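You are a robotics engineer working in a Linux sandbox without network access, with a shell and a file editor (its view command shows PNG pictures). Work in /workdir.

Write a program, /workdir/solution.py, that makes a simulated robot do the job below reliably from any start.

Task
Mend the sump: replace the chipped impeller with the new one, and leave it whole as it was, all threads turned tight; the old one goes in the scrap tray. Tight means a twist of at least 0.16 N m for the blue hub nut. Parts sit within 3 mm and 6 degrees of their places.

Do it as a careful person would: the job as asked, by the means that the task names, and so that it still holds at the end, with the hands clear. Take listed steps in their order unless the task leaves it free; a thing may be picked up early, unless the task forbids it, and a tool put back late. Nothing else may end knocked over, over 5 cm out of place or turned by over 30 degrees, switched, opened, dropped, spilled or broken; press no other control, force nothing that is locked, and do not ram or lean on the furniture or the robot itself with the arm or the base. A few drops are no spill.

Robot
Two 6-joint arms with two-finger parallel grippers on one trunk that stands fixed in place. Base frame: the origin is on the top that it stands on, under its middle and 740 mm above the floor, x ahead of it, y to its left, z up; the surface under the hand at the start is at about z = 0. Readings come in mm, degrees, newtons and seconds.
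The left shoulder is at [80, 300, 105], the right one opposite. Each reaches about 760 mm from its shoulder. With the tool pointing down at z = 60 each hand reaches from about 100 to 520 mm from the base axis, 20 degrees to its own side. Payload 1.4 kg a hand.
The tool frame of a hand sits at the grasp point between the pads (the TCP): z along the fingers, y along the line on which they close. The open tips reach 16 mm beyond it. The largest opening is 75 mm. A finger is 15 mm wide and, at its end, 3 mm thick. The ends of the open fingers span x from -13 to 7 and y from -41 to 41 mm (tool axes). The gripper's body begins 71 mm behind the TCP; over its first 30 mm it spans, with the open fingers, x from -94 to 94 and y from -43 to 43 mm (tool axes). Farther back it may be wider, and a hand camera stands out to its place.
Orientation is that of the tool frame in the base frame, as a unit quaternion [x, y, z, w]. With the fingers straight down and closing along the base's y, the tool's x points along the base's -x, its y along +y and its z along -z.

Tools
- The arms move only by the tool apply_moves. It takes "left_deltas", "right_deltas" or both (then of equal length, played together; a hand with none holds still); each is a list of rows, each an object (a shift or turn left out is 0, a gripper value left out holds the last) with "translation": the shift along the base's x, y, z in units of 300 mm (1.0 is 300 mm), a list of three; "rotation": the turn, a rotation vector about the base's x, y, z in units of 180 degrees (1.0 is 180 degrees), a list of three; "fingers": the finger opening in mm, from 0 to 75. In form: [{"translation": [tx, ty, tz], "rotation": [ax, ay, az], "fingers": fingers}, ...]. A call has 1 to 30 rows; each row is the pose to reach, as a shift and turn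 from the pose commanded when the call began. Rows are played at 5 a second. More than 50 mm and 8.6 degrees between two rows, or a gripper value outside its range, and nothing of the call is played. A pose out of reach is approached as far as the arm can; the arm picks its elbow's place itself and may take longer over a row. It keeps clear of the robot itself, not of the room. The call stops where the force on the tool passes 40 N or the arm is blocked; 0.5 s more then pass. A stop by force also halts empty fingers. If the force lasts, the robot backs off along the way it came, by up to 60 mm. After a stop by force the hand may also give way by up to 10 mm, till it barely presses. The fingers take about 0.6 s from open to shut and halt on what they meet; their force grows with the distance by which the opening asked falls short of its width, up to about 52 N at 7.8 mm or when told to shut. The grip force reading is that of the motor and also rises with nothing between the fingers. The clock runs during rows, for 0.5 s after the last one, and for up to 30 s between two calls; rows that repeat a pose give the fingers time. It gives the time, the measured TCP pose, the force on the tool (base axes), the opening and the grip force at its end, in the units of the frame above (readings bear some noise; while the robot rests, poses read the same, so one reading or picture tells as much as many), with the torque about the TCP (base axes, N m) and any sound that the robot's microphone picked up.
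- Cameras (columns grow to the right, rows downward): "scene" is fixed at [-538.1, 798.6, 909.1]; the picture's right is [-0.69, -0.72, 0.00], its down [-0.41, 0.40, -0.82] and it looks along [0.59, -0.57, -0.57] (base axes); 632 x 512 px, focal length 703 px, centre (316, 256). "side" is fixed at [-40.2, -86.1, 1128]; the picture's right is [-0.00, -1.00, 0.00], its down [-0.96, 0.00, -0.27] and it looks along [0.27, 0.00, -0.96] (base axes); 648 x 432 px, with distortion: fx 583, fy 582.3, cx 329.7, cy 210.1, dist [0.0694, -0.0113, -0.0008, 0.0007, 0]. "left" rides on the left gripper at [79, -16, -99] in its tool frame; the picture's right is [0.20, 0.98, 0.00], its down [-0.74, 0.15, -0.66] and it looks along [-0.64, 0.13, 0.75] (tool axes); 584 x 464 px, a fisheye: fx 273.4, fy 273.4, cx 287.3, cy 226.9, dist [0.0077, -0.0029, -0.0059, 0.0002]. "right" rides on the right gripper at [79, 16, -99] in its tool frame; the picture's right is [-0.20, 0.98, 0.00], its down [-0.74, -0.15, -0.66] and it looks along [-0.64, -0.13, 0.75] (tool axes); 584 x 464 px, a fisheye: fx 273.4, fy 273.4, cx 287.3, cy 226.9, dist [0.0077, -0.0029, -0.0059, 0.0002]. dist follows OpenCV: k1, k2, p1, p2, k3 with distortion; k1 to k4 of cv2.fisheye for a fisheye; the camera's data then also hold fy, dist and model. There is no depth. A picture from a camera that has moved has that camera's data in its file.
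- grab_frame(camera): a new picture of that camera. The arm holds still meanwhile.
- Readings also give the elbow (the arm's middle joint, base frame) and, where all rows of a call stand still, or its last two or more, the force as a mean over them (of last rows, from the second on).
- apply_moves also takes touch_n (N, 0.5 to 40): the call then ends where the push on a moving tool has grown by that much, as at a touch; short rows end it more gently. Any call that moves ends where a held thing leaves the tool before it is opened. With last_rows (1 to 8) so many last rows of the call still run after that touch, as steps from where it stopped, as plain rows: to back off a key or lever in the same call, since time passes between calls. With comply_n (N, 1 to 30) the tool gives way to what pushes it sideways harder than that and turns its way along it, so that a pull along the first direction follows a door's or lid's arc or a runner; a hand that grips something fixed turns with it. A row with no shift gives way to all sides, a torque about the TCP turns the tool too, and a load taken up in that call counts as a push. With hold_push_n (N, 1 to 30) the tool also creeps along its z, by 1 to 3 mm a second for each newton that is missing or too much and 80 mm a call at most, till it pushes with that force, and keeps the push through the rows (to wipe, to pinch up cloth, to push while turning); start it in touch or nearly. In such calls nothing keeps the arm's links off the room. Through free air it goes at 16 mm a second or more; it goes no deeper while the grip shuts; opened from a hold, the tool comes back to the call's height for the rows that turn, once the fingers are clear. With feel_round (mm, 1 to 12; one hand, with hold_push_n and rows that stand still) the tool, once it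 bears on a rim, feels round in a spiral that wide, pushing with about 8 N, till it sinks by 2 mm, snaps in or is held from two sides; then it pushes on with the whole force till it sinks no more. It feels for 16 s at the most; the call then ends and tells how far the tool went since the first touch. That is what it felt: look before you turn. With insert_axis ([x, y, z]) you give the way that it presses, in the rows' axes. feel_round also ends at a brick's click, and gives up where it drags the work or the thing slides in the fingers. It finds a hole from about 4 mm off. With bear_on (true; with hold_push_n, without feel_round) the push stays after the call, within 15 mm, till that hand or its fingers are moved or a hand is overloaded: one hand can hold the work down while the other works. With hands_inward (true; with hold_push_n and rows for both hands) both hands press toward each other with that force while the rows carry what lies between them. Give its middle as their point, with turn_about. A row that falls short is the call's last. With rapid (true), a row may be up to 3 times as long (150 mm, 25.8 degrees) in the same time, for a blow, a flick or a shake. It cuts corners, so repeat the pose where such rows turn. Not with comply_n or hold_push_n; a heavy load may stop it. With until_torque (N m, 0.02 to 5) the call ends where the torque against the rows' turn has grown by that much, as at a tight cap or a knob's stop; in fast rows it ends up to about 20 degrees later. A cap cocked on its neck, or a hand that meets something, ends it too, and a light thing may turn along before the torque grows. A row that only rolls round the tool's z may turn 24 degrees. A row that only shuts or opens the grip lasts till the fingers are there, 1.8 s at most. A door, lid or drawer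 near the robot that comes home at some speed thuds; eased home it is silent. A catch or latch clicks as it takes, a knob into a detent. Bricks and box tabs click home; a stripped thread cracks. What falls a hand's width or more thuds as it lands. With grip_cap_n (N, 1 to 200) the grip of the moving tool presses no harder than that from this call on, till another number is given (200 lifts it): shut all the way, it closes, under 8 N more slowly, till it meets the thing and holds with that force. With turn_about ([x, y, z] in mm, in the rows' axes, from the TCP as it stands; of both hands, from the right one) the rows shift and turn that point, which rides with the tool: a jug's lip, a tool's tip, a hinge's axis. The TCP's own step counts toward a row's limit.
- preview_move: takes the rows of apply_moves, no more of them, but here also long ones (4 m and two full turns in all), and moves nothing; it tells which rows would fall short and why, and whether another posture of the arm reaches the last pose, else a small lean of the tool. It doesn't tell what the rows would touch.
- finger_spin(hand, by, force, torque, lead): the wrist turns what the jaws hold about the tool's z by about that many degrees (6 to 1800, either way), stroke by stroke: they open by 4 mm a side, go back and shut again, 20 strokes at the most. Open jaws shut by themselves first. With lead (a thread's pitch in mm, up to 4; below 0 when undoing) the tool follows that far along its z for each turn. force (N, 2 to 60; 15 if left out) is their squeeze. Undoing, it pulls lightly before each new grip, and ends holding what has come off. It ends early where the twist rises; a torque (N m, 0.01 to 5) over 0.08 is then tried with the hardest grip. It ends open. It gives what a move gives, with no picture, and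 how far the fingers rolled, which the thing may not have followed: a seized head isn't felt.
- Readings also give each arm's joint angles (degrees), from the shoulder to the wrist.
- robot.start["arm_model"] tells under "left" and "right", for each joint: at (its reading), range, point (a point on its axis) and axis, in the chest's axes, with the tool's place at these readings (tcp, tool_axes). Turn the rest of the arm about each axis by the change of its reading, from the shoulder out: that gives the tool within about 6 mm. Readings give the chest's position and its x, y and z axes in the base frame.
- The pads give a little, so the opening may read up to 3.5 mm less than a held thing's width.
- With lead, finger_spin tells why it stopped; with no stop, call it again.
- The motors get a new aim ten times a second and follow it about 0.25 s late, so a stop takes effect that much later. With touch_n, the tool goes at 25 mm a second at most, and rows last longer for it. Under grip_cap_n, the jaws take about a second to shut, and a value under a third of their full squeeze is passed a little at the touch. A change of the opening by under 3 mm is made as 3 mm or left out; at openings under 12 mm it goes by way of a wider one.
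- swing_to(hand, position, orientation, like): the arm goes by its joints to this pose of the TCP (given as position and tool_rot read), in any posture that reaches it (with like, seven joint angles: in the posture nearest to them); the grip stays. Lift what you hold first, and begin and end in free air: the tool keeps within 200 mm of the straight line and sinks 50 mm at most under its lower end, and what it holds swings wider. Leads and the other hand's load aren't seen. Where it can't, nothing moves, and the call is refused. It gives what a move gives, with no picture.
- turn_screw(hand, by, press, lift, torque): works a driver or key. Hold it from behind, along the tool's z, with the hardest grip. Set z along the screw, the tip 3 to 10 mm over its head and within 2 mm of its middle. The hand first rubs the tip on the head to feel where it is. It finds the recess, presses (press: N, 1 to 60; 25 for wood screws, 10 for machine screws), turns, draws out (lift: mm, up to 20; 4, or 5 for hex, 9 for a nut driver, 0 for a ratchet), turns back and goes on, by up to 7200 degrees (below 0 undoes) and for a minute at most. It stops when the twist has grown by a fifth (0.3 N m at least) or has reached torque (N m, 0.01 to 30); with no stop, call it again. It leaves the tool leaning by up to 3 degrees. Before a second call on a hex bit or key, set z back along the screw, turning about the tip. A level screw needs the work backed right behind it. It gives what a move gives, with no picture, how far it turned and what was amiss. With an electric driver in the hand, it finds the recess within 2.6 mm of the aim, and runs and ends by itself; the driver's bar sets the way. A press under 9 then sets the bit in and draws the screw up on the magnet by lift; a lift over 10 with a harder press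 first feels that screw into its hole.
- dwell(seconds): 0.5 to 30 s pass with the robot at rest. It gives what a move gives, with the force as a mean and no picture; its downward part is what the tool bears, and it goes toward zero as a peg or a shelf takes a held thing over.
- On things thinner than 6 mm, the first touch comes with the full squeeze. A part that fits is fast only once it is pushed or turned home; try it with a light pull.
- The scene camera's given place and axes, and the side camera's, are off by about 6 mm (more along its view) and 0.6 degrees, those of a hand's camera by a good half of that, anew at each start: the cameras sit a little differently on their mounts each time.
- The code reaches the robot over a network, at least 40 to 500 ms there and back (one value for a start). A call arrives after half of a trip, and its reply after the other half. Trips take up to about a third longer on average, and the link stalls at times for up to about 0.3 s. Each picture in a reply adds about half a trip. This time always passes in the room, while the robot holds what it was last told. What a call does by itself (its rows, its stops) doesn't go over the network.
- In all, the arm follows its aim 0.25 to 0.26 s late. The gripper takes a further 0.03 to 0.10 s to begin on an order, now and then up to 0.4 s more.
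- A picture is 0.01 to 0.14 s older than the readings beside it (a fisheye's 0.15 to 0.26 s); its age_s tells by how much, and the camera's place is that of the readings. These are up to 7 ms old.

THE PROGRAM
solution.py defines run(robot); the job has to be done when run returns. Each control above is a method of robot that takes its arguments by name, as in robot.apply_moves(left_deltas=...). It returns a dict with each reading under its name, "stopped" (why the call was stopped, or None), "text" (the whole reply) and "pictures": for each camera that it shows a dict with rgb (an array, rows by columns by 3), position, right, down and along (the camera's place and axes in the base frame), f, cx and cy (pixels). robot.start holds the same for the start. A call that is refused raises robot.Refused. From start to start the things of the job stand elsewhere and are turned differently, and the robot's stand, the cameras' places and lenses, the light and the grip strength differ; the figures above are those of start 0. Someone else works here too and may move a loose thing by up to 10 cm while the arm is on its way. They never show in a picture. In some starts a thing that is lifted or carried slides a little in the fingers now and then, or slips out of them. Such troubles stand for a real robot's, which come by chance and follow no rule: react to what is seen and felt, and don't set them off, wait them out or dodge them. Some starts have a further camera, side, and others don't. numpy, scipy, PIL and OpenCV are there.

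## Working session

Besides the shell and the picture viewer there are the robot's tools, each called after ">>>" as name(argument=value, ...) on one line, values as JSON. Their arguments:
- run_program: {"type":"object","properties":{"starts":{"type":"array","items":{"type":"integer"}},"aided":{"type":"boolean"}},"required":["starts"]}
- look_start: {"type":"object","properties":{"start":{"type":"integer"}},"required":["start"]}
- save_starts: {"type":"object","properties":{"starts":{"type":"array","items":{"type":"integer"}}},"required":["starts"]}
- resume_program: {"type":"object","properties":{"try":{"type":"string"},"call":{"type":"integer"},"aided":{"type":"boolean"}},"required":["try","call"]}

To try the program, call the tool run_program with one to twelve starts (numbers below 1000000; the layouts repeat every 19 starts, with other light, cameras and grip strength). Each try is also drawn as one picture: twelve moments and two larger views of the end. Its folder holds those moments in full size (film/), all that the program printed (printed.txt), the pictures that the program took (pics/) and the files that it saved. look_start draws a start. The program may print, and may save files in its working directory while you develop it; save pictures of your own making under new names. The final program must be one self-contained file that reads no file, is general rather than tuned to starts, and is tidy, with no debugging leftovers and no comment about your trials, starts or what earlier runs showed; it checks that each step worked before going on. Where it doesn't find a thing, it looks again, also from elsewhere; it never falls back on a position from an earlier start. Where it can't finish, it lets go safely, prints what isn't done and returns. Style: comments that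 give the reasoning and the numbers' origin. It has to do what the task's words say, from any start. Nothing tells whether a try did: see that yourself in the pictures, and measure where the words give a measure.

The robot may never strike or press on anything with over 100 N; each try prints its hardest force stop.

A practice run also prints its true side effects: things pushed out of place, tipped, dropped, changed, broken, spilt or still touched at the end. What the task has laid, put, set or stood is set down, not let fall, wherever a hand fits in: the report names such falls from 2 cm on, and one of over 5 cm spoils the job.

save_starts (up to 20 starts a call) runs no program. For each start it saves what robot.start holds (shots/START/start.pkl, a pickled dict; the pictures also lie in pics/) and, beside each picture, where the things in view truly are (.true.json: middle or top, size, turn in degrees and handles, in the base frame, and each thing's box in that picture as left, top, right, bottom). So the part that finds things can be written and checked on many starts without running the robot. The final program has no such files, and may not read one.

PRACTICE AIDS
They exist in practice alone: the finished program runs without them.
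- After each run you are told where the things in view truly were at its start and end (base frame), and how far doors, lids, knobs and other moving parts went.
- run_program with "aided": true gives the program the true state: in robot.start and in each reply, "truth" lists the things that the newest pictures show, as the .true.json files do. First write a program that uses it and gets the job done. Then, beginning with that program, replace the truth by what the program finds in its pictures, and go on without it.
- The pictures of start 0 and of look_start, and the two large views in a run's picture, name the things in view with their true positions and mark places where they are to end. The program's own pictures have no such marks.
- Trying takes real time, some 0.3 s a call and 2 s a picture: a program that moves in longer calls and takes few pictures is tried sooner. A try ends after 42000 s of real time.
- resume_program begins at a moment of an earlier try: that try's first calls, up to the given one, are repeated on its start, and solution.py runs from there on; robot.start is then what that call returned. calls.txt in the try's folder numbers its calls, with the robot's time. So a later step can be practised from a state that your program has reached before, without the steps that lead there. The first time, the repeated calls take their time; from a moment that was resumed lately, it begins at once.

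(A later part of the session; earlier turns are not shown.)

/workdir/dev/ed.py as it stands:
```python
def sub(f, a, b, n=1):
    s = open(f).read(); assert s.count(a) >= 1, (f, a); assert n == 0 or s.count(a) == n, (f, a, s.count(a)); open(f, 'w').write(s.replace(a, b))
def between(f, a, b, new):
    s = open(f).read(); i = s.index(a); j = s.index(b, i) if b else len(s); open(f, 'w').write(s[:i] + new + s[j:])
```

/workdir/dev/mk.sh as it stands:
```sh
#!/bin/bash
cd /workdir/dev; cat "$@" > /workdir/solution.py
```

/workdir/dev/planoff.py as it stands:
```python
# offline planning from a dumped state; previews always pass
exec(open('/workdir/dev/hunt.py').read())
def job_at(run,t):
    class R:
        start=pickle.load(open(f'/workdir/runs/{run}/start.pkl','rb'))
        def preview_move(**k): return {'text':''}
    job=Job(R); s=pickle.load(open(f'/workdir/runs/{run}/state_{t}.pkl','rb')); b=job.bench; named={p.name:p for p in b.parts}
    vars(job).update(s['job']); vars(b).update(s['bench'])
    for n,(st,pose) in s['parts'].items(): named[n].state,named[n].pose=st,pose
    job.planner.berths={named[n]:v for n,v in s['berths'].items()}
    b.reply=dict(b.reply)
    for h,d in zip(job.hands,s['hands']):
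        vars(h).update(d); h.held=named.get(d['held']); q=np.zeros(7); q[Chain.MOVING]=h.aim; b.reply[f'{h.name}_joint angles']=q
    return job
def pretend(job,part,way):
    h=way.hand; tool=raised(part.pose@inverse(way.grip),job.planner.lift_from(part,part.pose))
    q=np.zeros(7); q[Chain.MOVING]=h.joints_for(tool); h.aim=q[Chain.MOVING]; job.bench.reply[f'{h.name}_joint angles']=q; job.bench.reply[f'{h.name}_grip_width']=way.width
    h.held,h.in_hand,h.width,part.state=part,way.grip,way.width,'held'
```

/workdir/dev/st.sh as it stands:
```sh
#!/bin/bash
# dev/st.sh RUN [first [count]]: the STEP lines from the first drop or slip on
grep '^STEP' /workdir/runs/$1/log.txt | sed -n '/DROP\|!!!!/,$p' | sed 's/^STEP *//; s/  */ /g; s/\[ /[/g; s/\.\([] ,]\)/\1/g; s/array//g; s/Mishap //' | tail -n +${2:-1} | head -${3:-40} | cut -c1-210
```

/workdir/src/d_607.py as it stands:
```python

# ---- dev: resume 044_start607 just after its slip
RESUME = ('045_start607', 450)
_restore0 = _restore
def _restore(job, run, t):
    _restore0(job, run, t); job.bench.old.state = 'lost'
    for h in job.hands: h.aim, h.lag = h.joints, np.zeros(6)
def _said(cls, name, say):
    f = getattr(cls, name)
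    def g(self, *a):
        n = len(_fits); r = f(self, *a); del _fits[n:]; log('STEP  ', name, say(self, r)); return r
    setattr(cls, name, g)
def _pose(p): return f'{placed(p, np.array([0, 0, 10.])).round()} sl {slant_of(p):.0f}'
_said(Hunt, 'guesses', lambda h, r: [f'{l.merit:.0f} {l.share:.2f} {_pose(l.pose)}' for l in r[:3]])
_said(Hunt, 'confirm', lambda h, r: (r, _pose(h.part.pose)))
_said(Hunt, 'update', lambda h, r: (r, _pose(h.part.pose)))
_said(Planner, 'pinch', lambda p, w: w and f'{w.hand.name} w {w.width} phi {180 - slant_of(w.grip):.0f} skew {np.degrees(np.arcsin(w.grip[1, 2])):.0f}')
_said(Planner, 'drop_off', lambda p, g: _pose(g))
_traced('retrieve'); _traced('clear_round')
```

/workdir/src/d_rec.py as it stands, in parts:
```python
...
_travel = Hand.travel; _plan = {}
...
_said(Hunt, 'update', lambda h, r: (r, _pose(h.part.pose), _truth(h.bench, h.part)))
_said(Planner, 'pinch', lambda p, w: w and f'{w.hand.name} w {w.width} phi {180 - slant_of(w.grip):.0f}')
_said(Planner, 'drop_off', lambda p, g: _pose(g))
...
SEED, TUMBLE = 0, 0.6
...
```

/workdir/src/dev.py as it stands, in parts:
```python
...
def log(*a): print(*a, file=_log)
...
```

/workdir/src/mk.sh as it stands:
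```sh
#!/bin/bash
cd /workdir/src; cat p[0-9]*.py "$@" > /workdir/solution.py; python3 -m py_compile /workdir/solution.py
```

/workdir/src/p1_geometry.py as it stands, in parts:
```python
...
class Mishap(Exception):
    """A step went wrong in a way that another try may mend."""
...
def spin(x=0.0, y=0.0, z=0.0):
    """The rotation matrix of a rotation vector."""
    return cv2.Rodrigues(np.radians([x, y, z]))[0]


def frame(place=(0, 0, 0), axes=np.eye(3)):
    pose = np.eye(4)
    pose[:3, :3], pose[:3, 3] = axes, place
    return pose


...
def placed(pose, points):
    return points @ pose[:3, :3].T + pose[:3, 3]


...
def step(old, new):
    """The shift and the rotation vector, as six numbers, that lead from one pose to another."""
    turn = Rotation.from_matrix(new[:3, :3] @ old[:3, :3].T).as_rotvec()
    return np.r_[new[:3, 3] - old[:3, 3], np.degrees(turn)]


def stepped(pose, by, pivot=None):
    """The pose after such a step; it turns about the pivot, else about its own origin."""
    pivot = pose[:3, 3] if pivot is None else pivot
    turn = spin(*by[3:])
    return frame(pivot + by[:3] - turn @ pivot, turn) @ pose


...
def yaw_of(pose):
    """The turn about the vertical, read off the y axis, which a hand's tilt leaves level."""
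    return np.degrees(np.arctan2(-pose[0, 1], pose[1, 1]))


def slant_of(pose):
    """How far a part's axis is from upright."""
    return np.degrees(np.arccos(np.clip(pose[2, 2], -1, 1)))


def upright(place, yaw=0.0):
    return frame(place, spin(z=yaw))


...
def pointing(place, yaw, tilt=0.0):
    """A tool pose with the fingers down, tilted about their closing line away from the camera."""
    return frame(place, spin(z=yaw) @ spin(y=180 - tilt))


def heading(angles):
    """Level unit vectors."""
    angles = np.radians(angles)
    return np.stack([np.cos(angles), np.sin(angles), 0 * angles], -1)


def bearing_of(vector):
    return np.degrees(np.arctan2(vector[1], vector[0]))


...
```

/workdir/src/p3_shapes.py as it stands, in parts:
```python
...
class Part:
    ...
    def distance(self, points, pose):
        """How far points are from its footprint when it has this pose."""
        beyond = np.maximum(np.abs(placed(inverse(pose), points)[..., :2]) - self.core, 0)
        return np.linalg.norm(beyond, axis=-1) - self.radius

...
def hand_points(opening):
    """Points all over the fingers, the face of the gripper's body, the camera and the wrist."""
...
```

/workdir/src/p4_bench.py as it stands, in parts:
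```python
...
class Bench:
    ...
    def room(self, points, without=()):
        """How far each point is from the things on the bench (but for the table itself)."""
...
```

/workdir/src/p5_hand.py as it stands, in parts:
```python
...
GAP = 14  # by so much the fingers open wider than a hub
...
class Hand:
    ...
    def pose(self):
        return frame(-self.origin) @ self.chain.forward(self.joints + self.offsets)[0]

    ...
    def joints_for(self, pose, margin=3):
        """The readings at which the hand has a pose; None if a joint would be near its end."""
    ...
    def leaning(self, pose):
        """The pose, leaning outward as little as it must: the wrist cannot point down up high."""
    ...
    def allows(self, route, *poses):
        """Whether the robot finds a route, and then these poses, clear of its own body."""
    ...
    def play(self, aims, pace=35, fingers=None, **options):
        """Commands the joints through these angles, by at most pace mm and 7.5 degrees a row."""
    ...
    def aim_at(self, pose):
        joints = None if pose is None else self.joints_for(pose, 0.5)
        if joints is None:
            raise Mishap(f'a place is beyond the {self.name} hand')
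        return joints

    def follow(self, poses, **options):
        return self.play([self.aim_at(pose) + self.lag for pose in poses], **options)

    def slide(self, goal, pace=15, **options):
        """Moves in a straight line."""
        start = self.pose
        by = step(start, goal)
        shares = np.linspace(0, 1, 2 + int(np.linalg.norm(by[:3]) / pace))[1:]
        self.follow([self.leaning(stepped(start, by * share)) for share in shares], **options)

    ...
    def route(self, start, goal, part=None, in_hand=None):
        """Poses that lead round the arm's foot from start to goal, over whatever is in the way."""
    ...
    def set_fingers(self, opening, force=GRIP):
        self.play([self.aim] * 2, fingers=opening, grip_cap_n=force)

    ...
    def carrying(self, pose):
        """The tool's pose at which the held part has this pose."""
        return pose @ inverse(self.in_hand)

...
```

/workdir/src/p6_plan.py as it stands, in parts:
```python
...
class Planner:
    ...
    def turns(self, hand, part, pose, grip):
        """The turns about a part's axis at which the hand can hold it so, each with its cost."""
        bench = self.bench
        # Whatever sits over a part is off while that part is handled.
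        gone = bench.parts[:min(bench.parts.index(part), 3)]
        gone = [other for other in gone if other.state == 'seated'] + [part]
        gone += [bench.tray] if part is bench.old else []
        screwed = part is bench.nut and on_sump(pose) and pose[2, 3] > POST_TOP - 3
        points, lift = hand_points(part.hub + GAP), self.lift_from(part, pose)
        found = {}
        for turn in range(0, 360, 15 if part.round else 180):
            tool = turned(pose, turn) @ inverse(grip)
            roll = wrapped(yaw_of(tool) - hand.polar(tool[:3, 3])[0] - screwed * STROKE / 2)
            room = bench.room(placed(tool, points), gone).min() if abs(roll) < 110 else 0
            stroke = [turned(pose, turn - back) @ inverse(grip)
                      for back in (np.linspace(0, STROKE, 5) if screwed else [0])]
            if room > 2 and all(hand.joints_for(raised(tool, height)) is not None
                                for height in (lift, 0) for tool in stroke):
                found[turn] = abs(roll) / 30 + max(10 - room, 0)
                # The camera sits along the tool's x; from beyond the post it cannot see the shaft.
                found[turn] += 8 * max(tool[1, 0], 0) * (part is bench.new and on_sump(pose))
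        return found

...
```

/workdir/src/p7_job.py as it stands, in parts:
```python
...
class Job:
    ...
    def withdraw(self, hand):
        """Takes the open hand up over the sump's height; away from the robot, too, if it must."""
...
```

```bash
cd /workdir; grep -v "refused\|fits" runs/046_start607/log.txt | cut -c1-190 | sed 's/F \[.*\] w/ w/' | sed -n '1,200p' | grep -v "LOOK" | head -90
```

```text
STEP 493 c0 search chipped impeller
499 l travel<look_round<search [ -0.6 -44.8 172.2] yaw -114 tilt 5.9  w 75.1 
504 l travel<look_round<search [ -0.5 -45.  172.1] yaw -45 tilt 8.3  w 75.1 
509 l travel<look_round<search [  0.8 -47.  170.2] yaw 25 tilt 6.0  w 75.1 
STEP   guesses ['121 0.85 [ 25. -27.  57.] sl 142', '117 0.85 [ 25. -27.  58.] sl 141']
524 l travel<look_round<hunt [ 19.3 -28.6 170.6] yaw -110 tilt 6.0  w 75.1 
529 l travel<look_round<hunt [ 18.7 -28.6 172. ] yaw -41 tilt 8.3  w 75.1 
534 l travel<look_round<hunt [ 19.7 -29.4 170.6] yaw 29 tilt 5.9  w 75.1 
STEP   confirm (np.True_, '[ 25. -27.  58.] sl 140')
STEP 535 c12 retrieve chipped impeller
543 l travel<make_way<retrieve [-24.5 245.6 181.5] yaw 15 tilt 8.2  w 75.1 
545 l set_fingers<retrieve<g [-25.8 246.4 181.8] yaw 15 tilt 8.2  w 28.6 
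546 r set_fingers<retrieve<g [ -16.8 -464.9  185.4] yaw -15 tilt 5.8  w 28.6 
STEP   pinch left w 46 phi 137 skew 12
556 l travel<retrieve<g [ 24.9 -24.3 133.2] yaw -3 tilt 4.0  w 59.5 
STEP   update (np.True_, '[ 24. -28.  58.] sl 144')
564 l slide<retrieve<g [ 23.2 -25.9 100. ] yaw -2 tilt 4.1  w 59.5 
565 l settle<retrieve<g [ 22.  -26.6  95.5] yaw -2 tilt 4.4  w 59.5 
566 l slide<retrieve<g [ 21.6 -30.5  74.5] yaw -2 tilt 4.0  w 59.5 
566 l settle<retrieve<g [ 21.  -29.7  71.7] yaw -2 tilt 4.0  w 59.5 
567 l settle<retrieve<g [ 21.3 -28.5  70.7] yaw -2 tilt 4.1  w 59.5 
569 l set_fingers<take<retrieve [ 21.5 -28.3  70.7] yaw -2 tilt 4.0  w 44.9 
STEP 569 c23 empty left
570 l relax<comes_up<empty [ 21.5 -28.3  70.7] yaw -2 tilt 4.0  w 44.9 part [ 18.3 -29.2  66.3] sl 144.2
571 l comes_up<empty<g [ 20.  -27.3  77.3] yaw -2 tilt 4.3  w 44.9 part [ 16.8 -28.2  73. ] sl 144.6
572 l slide<lift<empty [ 19.7 -27.1 106. ] yaw -2 tilt 4.2  w 44.9 part [ 16.5 -28.  101.6] sl 144.5
573 l settle<lift<empty [ 19.6 -27.1 108.6] yaw -2 tilt 4.2  w 44.9 part [ 16.4 -28.  104.3] sl 144.5
STEP   drop_off [-163.   -7.   16.] sl 135
579 l travel<set_down<empty [-161.8   -1.8   78. ] yaw -81 tilt 11.8  w 44.9 part [-163.8    0.1   73.3] sl 135.3
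581 l slide<set_down<empty [-162.1   -2.1   45.8] yaw -81 tilt 12.1  w 44.9 part [-164.1   -0.2   41.1] sl 134.6
582 l settle<set_down<empty [-163.1   -2.5   40.4] yaw -82 tilt 11.9  w 44.9 part [-165.1   -0.6   35.7] sl 134.9
584 l slide<lower<set_down [-163.8   -1.8   27.4] yaw -82 tilt 11.9  w 44.9 part [-165.7    0.2   22.7] sl 135.0
584 l relax<set_down<empty [-163.9   -1.5   27.7] yaw -82 tilt 11.9  w 44.9 part [-165.9    0.5   23. ] sl 135.0
586 l set_fingers<let_go<set_down [-163.8   -1.3   27.1] yaw -82 tilt 11.9  w 59.8 
587 l slide<set_down<empty [-165.     0.4   89.2] yaw -82 tilt 11.7  w 59.8 
STEP 587 c36 search chipped impeller
589 l slide<withdraw<search [-163.6    1.8  163.4] yaw -82 tilt 11.6  w 59.8 
592 l travel<look_round<search [-166.4   -0.1  173.1] yaw -138 tilt 8.0  w 74.8 
598 l travel<look_round<search [-166.4    1.   172.5] yaw -70 tilt 6.0  w 74.8 
602 l travel<look_round<search [-165.9    0.4  173.7] yaw 0 tilt 7.9  w 74.8 
STEP   guesses ['195 0.99 [-164.   -9.   13.] sl 139', '195 0.99 [-164.   -9.   13.] sl 139']
619 l travel<look_round<hunt [-166.3   -5.8  172.7] yaw -138 tilt 6.1  w 74.8 
624 l travel<look_round<hunt [-167.    -3.   171.4] yaw -70 tilt 5.9  w 74.8 
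629 l travel<look_round<hunt [-168.    -2.9  172.3] yaw 0 tilt 6.2  w 74.8 
STEP   confirm (np.True_, '[-164.   -9.   15.] sl 138')
STEP 630 c49 retrieve chipped impeller
638 l travel<make_way<retrieve [-28.2 245.8 182.2] yaw 15 tilt 8.1  w 74.8 
640 l set_fingers<retrieve<g [-28.1 247.5 182.3] yaw 15 tilt 8.0  w 28.9 
642 r set_fingers<retrieve<g [ -17.7 -464.8  185.3] yaw -15 tilt 5.7  w 28.6 
STEP   pinch left w 46 phi 114 skew 0
650 l travel<retrieve<g [-150.4  -31.2   85.9] yaw -60 tilt 18.0  w 59.8 
STEP   update (np.True_, '[-164.   -9.   15.] sl 138')
659 l slide<retrieve<g [-157.4  -19.4   57.2] yaw -60 tilt 23.6  w 59.8 
660 l settle<retrieve<g [-158.9  -18.8   54.2] yaw -60 tilt 24.4  w 59.8 
661 l slide<retrieve<g [-163.7  -10.    31.7] yaw -60 tilt 24.5  w 59.8 
662 l set_fingers<take<retrieve [-164.5   -9.8   30.9] yaw -60 tilt 24.4  w 46.9 
STEP 662 c58 empty left
664 l slide<lift<empty [-166.2   -9.    55.1] yaw -60 tilt 24.8  w 46.9 part [-169.8   -2.2   46.9] sl 137.9
664 l settle<lift<empty [-164.6  -10.1   58.2] yaw -60 tilt 24.7  w 46.9 part [-168.2   -3.3   49.9] sl 137.8
STEP   drop_off [-157.   -2.   31.] sl 60
670 l travel<set_down<empty [-170.3    1.9   85.5] yaw -16 tilt 52.8  w 46.9 part [-164.1    0.1   76.2] sl 60.3
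673 l slide<set_down<empty [-170.9    2.6   53.4] yaw -16 tilt 52.9  w 46.9 part [-164.7    0.9   44.1] sl 60.2
674 l settle<set_down<empty [-171.1    1.5   48.4] yaw -16 tilt 53.3  w 46.9 part [-164.8   -0.2   39.1] sl 59.9
675 l slide<lower<set_down [-171.9    1.7   30.5] yaw -16 tilt 53.2  w 46.9 part [-165.6   -0.    21.3] sl 60.0
676 l slide<lower<set_down [-171.5    2.1   27.8] yaw -16 tilt 53.3  w 46.9 part [-165.3    0.4   18.6] sl 59.9
677 l slide<lower<set_down [-171.7    1.9   27.5] yaw -16 tilt 53.4  w 46.9 part [-165.4    0.1   18.2] sl 59.7
678 l relax<set_down<empty [-171.7    2.    27.9] yaw -16 tilt 53.5  w 46.9 part [-165.4    0.2   18.7] sl 59.6
679 l set_fingers<let_go<set_down [-171.7    2.    27.9] yaw -16 tilt 53.5  w 59.8 
680 l slide<set_down<empty [-196.2    9.7   49. ] yaw -16 tilt 54.6  w 59.8 
682 l slide<set_down<empty [-198.7    8.6  111.2] yaw -16 tilt 54.0  w 59.8 
STEP 682 c72 search chipped impeller
STEP 682 !!!! Mishap a place is beyond the left hand
STEP 682 c72 search chipped impeller
STEP 682 !!!! Mishap a place is beyond the left hand
STEP 682 c72 search chipped impeller
STEP 682 !!!! Mishap a place is beyond the left hand
STEP 682 c72 search chipped impeller
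STEP 682 !!!! Mishap a place is beyond the left hand
STEP 682 c72 search chipped impeller
STEP 682 !!!! Mishap a place is beyond the left hand
STEP 682 c72 search chipped impeller
STEP 682 !!!! Mishap a place is beyond the left hand
STEP 682 c72 search chipped impeller
STEP 682 !!!! Mishap a place is beyond the left hand
STEP 682 c72 search chipped impeller
STEP 682 !!!! Mishap a place is beyond the left hand
STEP 682 c72 search chipped impeller
STEP 682 !!!! Mishap a place is beyond the left hand
STEP 682 c72 search chipped impeller
STEP 682 !!!! Mishap a place is beyond the left hand
```

```bash
cd /workdir/src; python3 - <<'EOF'
exec(open('/workdir/dev/ed.py').read())
between('p7_job.py', "    def withdraw(self, hand):", "    # The nut\n", '''    def withdraw(self, hand):
        """Takes the open hand up over the sump's height; if it must, upright or off the robot."""
        start = hand.pose
        if start[2, 3] > 160:
            return
        away = heading(bearing_of(start[:3, 3] + hand.origin))
        places = [(*(start[:3, 3] + aside * away)[:2], 165) for aside in (0, 50, 100, 200)]
        goals = [goal for place in places
                 for goal in (frame(place, start[:3, :3]), pointing(place, yaw_of(start)))]
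        for goal in goals:
            by = step(start, goal)
            if hand.allows([], *(stepped(start, by * share) for share in np.linspace(0.1, 1, 6))):
                return hand.slide(goal)
        hand.play([hand.aim_at(hand.leaning(goals[1]))])  # joint by joint, no way is out of reach

''')
EOF
cat ../dev/ed.py; sed -n '/def withdraw/,/def stroke/p' p7_job.py; ./mk.sh dev.py d_607.py; awk 'length>100{print FILENAME": "FNR}' p*.py
```

```text
def sub(f, a, b, n=1):
    s = open(f).read(); assert s.count(a) >= 1, (f, a); assert n == 0 or s.count(a) == n, (f, a, s.count(a)); open(f, 'w').write(s.replace(a, b))
def between(f, a, b, new):
    s = open(f).read(); i = s.index(a); j = s.index(b, i) if b else len(s); open(f, 'w').write(s[:i] + new + s[j:])
    def withdraw(self, hand):
        """Takes the open hand up over the sump's height; if it must, upright or off the robot."""
        start = hand.pose
        if start[2, 3] > 160:
            return
        away = heading(bearing_of(start[:3, 3] + hand.origin))
        places = [(*(start[:3, 3] + aside * away)[:2], 165) for aside in (0, 50, 100, 200)]
        goals = [goal for place in places
                 for goal in (frame(place, start[:3, :3]), pointing(place, yaw_of(start)))]
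        for goal in goals:
            by = step(start, goal)
            if hand.allows([], *(stepped(start, by * share) for share in np.linspace(0.1, 1, 6))):
                return hand.slide(goal)
        hand.play([hand.aim_at(hand.leaning(goals[1]))])  # joint by joint, no way is out of reach

    # The nut

    def stroke(self, way, start, end, lift=0):
```

>>> resume_program(try="044_start607", call=266)

```text
start 607: the program ran to its end; ended at 1333 s after 508 calls; force stops 0; side effects: none; picture: runs/047_start607/film.png
truly, at the start (base frame, mm): new impeller middle [287.0, 244.0, 11.0], turned -105.0 degrees; filter screen middle [283.0, 110.0, 83.0], turned -90.0 degrees; spare spray arm middle [283.0, 110.0, 104.0], turned -90.0 degrees; blue hub nut middle [283.0, 110.0, 125.0], turned -90.0 degrees; scrap tray top [300.0, -169.0, 4.0], turned 83.0 degrees; scrap tray middle [300.0, -169.0, 13.0], turned -97.0 degrees; sump leaflet middle [549.0, -135.0, 133.0], turned -88.0 degrees; white key cap middle [348.0, 500.0, 14.0], turned -95.0 degrees; purple key cap middle [348.0, 560.0, 14.0], turned -85.0 degrees; panel fascia middle [233.0, 525.0, 21.0], turned -92.0 degrees; thumb nut middle [418.0, 590.0, 8.0], turned -90.0 degrees; red key cap middle [348.0, 620.0, 14.0], turned -100.0 degrees; grey bonnet middle [173.0, -550.0, 30.0], turned -90.0 degrees; thumb nut middle [418.0, 660.0, 8.0], turned -90.0 degrees; green key cap middle [348.0, 680.0, 14.0], turned -80.0 degrees
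truly, at the end (base frame, mm): new impeller middle [283.0, 64.0, 58.0], turned -75.0 degrees; debris cup middle [283.0, 156.0, 57.0], turned -90.0 degrees; filter screen middle [283.0, 110.0, 83.0], turned -90.0 degrees; spare spray arm middle [283.0, 110.0, 104.0], turned -90.0 degrees; blue hub nut middle [283.0, 110.0, 125.0], turned 49.0 degrees; chipped impeller middle [302.0, -166.0, 15.0], turned 143.0 degrees; scrap tray top [301.0, -165.0, 4.0], turned 83.0 degrees; panel fascia middle [233.0, 525.0, 21.0], turned -92.0 degrees; white key cap middle [348.0, 500.0, 14.0], turned -95.0 degrees; scrap tray middle [301.0, -165.0, 13.0], turned -97.0 degrees; grey bonnet middle [173.0, -550.0, 30.0], turned -90.0 degrees; steel plunger middle [83.0, -568.0, 25.0], turned -90.0 degrees; grey bonnet middle [173.0, -635.0, 30.0], turned -90.0 degrees; plunger block middle [83.0, -590.0, 8.0], turned -90.0 degrees; steel plunger middle [83.0, -612.0, 25.0], turned -90.0 degrees; sump leaflet middle [549.0, -135.0, 133.0], turned -88.0 degrees
That went wrong: something is in the way of the chipped impeller.
The sump is mended.
```

```bash
cd /workdir
grep -v "refused\|fits" runs/047_start607/log.txt | sed 's/F \[.*\] w/ w/' | cut -c1-210 | sed -n '/STEP.*scrap/,/put_on/p' | head -70
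```

```text
STEP 772 c102 scrap chipped impeller
780 r travel<make_way<plan [ -17.1 -474.8  186.6] yaw -14 tilt 6.0  w 74.8 
781 l set_fingers<plan<reach_for [-28.1 246.2 182. ] yaw 15 tilt 8.0  w 28.9 
783 r set_fingers<plan<reach_for [ -17.8 -474.2  186.1] yaw -15 tilt 6.0  w 28.9 
  PLAN chipped impeller right from [  89. -411.    0.] to [  17. -281.    4.] yaws 0 23 tilt 0 cpu 0.2 5
786 r travel<reach_for<fetch [  86.9 -413.8   94. ] yaw 0 tilt 0.6  w 28.9 
  LOOK 27 r False shape:0.00/0 d[0. 0. 0. 0. 0. 0.] S [290.1 114.8   0.7] 
  FIND chipped impeller True [  90.7 -410.5   -0.1] yaw -179.9 shape:0.98/65 d[-1.2  0.6 -0.1 -0.7 -0.2  0. ]
789 r slide<reach_for<fetch [  88.6 -413.1   53.3] yaw 0 tilt 0.7  w 28.9 
790 r settle<reach_for<fetch [  89.6 -411.5   47.2] yaw 0 tilt 0.1  w 28.9 
791 r slide<reach_for<fetch [  90.1 -410.6   27.4] yaw 0 tilt 0.2  w 28.9 
792 r set_fingers<take<pick_up [  89.9 -410.3   26.6] yaw 0 tilt 0.2  w 15.0 
794 r slide<lift<pick_up [  87.9 -409.5   50.9] yaw 0 tilt 0.8  w 15.0 part [  88.6 -409.5   24.3] sl 0.6
795 r settle<lift<pick_up [  89.7 -410.    55.4] yaw 0 tilt 0.3  w 15.0 part [  90.6 -410.    28.7] sl 0.1
  LOOK 28 r False shape:0.89/39 d[ 0.2 -0.5 -0.8  0.2 -0.4  0. ] shape:0.00/0 d[0. 0. 0. 0. 0. 0.] S [290.2 114.7   0.8] inhand [-1.1 -0.5 26.9]
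799 r travel<look_at<scrap [  -8.8 -295.2  173.3] yaw 29 tilt 2.4  w 15.0 part [  -6.6 -294.6  146.6] sl 4.3
  LOOK 29 r True shape:0.45/20 d[ 0.9 -0.4  0.9 -0.   1.2  0. ] shape:0.95/248 d[-0.8  0.2 -0.   0.1  0.3  0.2] S [289.7 114.5   1.5] inhand [-1.1 -0.5 26.9]
  FIND scrap tray True [  20.2 -278.3    0.2] yaw 83.6 tray_shape:0.85/40 d[ 0.  -0.4  0.3  0.3  0.3  0.5] tray_shape:0.60/26 d[ 0.1  0.5 -0.   0.2  0.   0.8]
802 r travel<set_down<scrap [  17.7 -278.7   83.6] yaw 23 tilt 1.5  w 15.0 part [  18.3 -278.9   56.7] sl 0.3
  LOOK 30 r True shape:0.11/6 d[ 0.  -0.3 -0.8 -0.2 -0.8 -0. ] shape:0.88/135 d[ 1.8  0.1  1.   0.2  0.3 -0. ] S [290.8 114.1  -0. ] inhand [-1.1 -0.5 26.9]
805 r slide<set_down<scrap [  17.8 -278.4   49.8] yaw 24 tilt 1.5  w 15.0 part [  18.4 -278.6   23. ] sl 0.4
806 r settle<set_down<scrap [  18.7 -279.5   43.7] yaw 24 tilt 1.8  w 15.0 part [  19.1 -279.8   16.8] sl 0.2
807 r slide<lower<set_down [  20.  -277.6   31.3] yaw 23 tilt 1.6  w 15.0 part [  20.4 -277.8    4.4] sl 0.2
808 r relax<set_down<scrap [  19.2 -278.    31.4] yaw 23 tilt 1.8  w 15.0 part [  19.6 -278.2    4.6] sl 0.1
809 r set_fingers<let_go<set_down [  19.5 -277.7   31.4] yaw 23 tilt 1.7  w 28.9 
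811 r slide<set_down<scrap [  19.2 -277.8   93. ] yaw 23 tilt 2.1  w 28.9 
  LOOK 31 r True shape:0.92/145 d[-1.9 -0.3 -0.  -0.   0.4  0.3] S [290.5 114.4   1.1] 
STEP 812 c125 put_on new impeller
```

```bash
cd /workdir; grep -v "refused\|fits" runs/047_start607/log.txt | sed 's/F \[.*\] w/ w/' | cut -c1-210 | sed -n '/STEP 6[5-9][0-9]/,/STEP 772/p' | grep -v "look_round" | head -70;  dev/st.sh 047_start607 | head
```

```text
STEP 668 c64 empty right
669 r slide<lift<empty [-166.4   -9.1   54.3] yaw 124 tilt 40.3  w 44.9 part [-171.5    1.    48.1] sl 137.4
670 r settle<lift<empty [-167.3   -7.7   56.5] yaw 124 tilt 40.3  w 44.9 part [-172.4    2.4   50.3] sl 137.3
  LOOK 17 r False shape:0.40/46 d[-2.5 -2.7  3.3 -0.4 -1.5 -0.6] S [290.6 112.7  -0.1] inhand [-4.9  0.  12. ]
STEP   drop_off [ -37. -146.   29.] sl 55
686 r travel<set_down<empty [ -27.3 -153.2   85.3] yaw -30 tilt 45.0  w 44.9 part [ -31.6 -150.7   73.4] sl 55.7
  LOOK 18 r True shape:0.96/164 d[-5.4 -0.4  1.2 -0.3  0.8  0.3] S [292.4 111.    4.8] inhand [-4.9  0.  12. ]
689 r slide<set_down<empty [ -28.3 -154.7   51.8] yaw -30 tilt 45.3  w 44.9 part [ -32.6 -152.2   39.9] sl 55.4
690 r settle<set_down<empty [ -27.7 -153.1   48.8] yaw -30 tilt 45.6  w 44.9 part [ -32.2 -150.6   36.9] sl 55.1
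691 r settle<set_down<empty [ -26.5 -152.6   49. ] yaw -30 tilt 45.8  w 44.9 part [ -30.9 -150.1   37.1] sl 54.9
692 r settle<set_down<empty [ -26.4 -152.4   49. ] yaw -30 tilt 45.8  w 44.9 part [ -30.8 -149.8   37.1] sl 54.9
692 r settle<set_down<empty [ -25.3 -153.    48.2] yaw -31 tilt 45.8  w 44.9 part [ -29.7 -150.5   36.3] sl 54.9
694 r slide<lower<set_down [ -26.5 -152.5   45. ] yaw -31 tilt 46.0  w 44.9 part [ -31.  -150.    33.2] sl 54.7
STEP 694 !!!! Mishap something is in the way of the chipped impeller
STEP 694 c76 empty right
694 r slide<lift<empty [ -26.9 -152.1   46.1] yaw -31 tilt 46.0  w 44.9 part [ -31.5 -149.6   34.3] sl 54.7
  LOOK 19 r True shape:0.97/126 d[-1.3  1.5  0.9  0.3  0.2  0.4] S [293.6 111.2   4.1] inhand [-4.9  0.  12. ]
STEP   drop_off [  90. -382.   29.] sl 55
720 r travel<set_down<empty [  87.3 -394.6   82.9] yaw -89 tilt 45.6  w 44.9 part [  87.2 -389.6   71.1] sl 55.2
  LOOK 20 r True shape:0.90/37 d[-3.6 -3.5 -4.2 -0.6  0.4 -0. ] S [287.4 111.    3.1] inhand [-4.9  0.  12. ]
723 r slide<set_down<empty [  88.5 -395.8   53.1] yaw -90 tilt 45.6  w 44.9 part [  88.6 -390.7   41.2] sl 55.1
724 r settle<set_down<empty [  88.5 -394.7   48.5] yaw -90 tilt 45.6  w 44.9 part [  88.6 -389.6   36.6] sl 55.1
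725 r slide<lower<set_down [  90.4 -396.5   30.4] yaw -90 tilt 45.6  w 44.9 part [  90.4 -391.4   18.6] sl 55.1
726 r slide<lower<set_down [  90.2 -396.4   29.5] yaw -90 tilt 45.7  w 44.9 part [  90.2 -391.3   17.6] sl 55.0
727 r slide<lower<set_down [  90.2 -395.8   29.5] yaw -90 tilt 45.7  w 44.9 part [  90.2 -390.7   17.6] sl 55.0
728 r relax<set_down<empty [  90.1 -396.3   30.1] yaw -90 tilt 45.7  w 44.9 part [  90.1 -391.2   18.2] sl 55.0
729 r set_fingers<let_go<set_down [  90.8 -396.6   29.6] yaw -90 tilt 45.7  w 59.8 
730 r slide<set_down<empty [  90.9 -420.9   52.6] yaw -90 tilt 45.9  w 59.8 
732 r slide<set_down<empty [  91.  -421.9  112.9] yaw -90 tilt 45.6  w 59.8 
STEP 732 c89 search chipped impeller
734 r slide<withdraw<search [  91.6 -422.3  159.4] yaw -90 tilt 46.7  w 59.8 
  LOOK 21 r False shape:0.00/0 d[0. 0. 0. 0. 0. 0.] S [290.6 111.7   2.6] 
  LOOK 22 r False shape:0.88/21 d[-0.5 -0.6 -4.7 -0.4 -0.   0.2] S [290.5 112.7   2.1] 
  LOOK 23 r True shape:0.94/63 d[-2.9  3.8 -8.3 -0.6 -0.1 -0.2] S [288.4 115.2  -0.3] 
STEP   guesses ['149 0.99 [  89. -411.   11.] sl 3', '149 0.99 [  89. -411.   11.] sl 3']
  LOOK 24 r False shape:0.00/0 d[0. 0. 0. 0. 0. 0.] S [290.4 112.8   1.8] 
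  LOOK 25 r False shape:0.00/0 d[0. 0. 0. 0. 0. 0.] S [290.1 114.    1.1] 
  LOOK 26 r True shape:0.95/77 d[-1.   3.8 -4.7 -0.2 -0.1 -0.1] S [288.5 116.4  -1.2] 
STEP   confirm (np.True_, '[  89. -412.   11.] sl 4')
STEP 772 c102 scrap chipped impeller
694 !!!! something is in the way of the chipped impeller
694 c76 empty right
drop_off [90 -382 29] sl 55
732 c89 search chipped impeller
guesses ['149 0.99 [89 -411 11] sl 3', '149 0.99 [89 -411 11] sl 3']
confirm (np.True_, '[89 -412 11] sl 4')
772 c102 scrap chipped impeller
812 c125 put_on new impeller
845 c148 snap_on left
845 c148 slip_on left
```

```bash
cd /workdir/src; python3 - <<'EOF'
exec(open('/workdir/dev/ed.py').read())
sub('p6_plan.py', "        gone += [bench.tray] if part is bench.old else []\n", "        gone += [bench.tray] if bench.tray.distance(pose[:3, 3], bench.tray.pose) < 0 else []\n")
EOF
cat > d_tub.py <<'EOF'

# ---- dev (after d_rec.py): each impeller is let fall once somewhere over the tub, from a tipped hand
def _tub_drop(self, goal, fingers=None):
    b, part = self.bench, self.held
    if not _plan:
        _plan['rng'] = np.random.default_rng(int(abs(np.sum(b.robot.start['left_position'])) * 1000) + SEED)
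        _plan['left'] = {b.old.name: 1, b.new.name: 1}
        b.S = np.array([t for t in b.robot.start['truth'] if 'screen' in t['name']][0]['centre']) * (1, 1, 0)
    if part and _plan['left'].get(part.name) and self.in_hand[2, 2] < -0.8:
        rng = _plan['rng']; _plan['left'][part.name] -= 1
        for _ in range(300):
            place = heading(rng.uniform(130, 410)) * rng.uniform(42, 55) + (0, 0, rng.uniform(90, 110))
            over = self.carrying(upright(place, yaw_of(self.held_pose) + rng.uniform(-60, 60)))
            tip = over @ frame(axes=spin(*(heading(rng.uniform(0, 360)) * rng.uniform(25, 55))))
            pts = hand_points(self.width + GAP)
            poses = [stepped(over, step(over, tip) * s) for s in (0, 0.5, 1)]
            if all(self.joints_for(p) is not None and b.room(placed(p, pts), [part]).min() > 5 for p in poses) and self.allows(self.route(self.pose, over, part, self.in_hand), *poses):
                _travel(self, over); self.follow(poses); pose = self.held_pose
                self.held = None; self.set_fingers(self.width + GAP)
                part.pose, part.state = upright(pose[:3, 3], yaw_of(pose)), 'lost'
                self.follow(poses[::-1])
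                log('STEP DROP', part.name, 'from', pose[:3, 3].round(), 'sl', round(slant_of(pose)))
                raise Mishap(f'dev dropped the {part.name}')
    return _travel(self, goal, fingers)
Hand.travel = _tub_drop
EOF
sed -i 's/phi {180 - slant_of(w.grip):.0f}/phi {180 - slant_of(w.grip):.0f} skew {np.degrees(np.arcsin(w.grip[1, 2])):.0f}/' d_rec.py
./mk.sh dev.py d_rec.py d_tub.py; awk 'length>100{print FILENAME": "FNR}' p*.py; tar czf ../dev/bak/src_048.tgz *.py mk.sh
```

```text
(no output)
```

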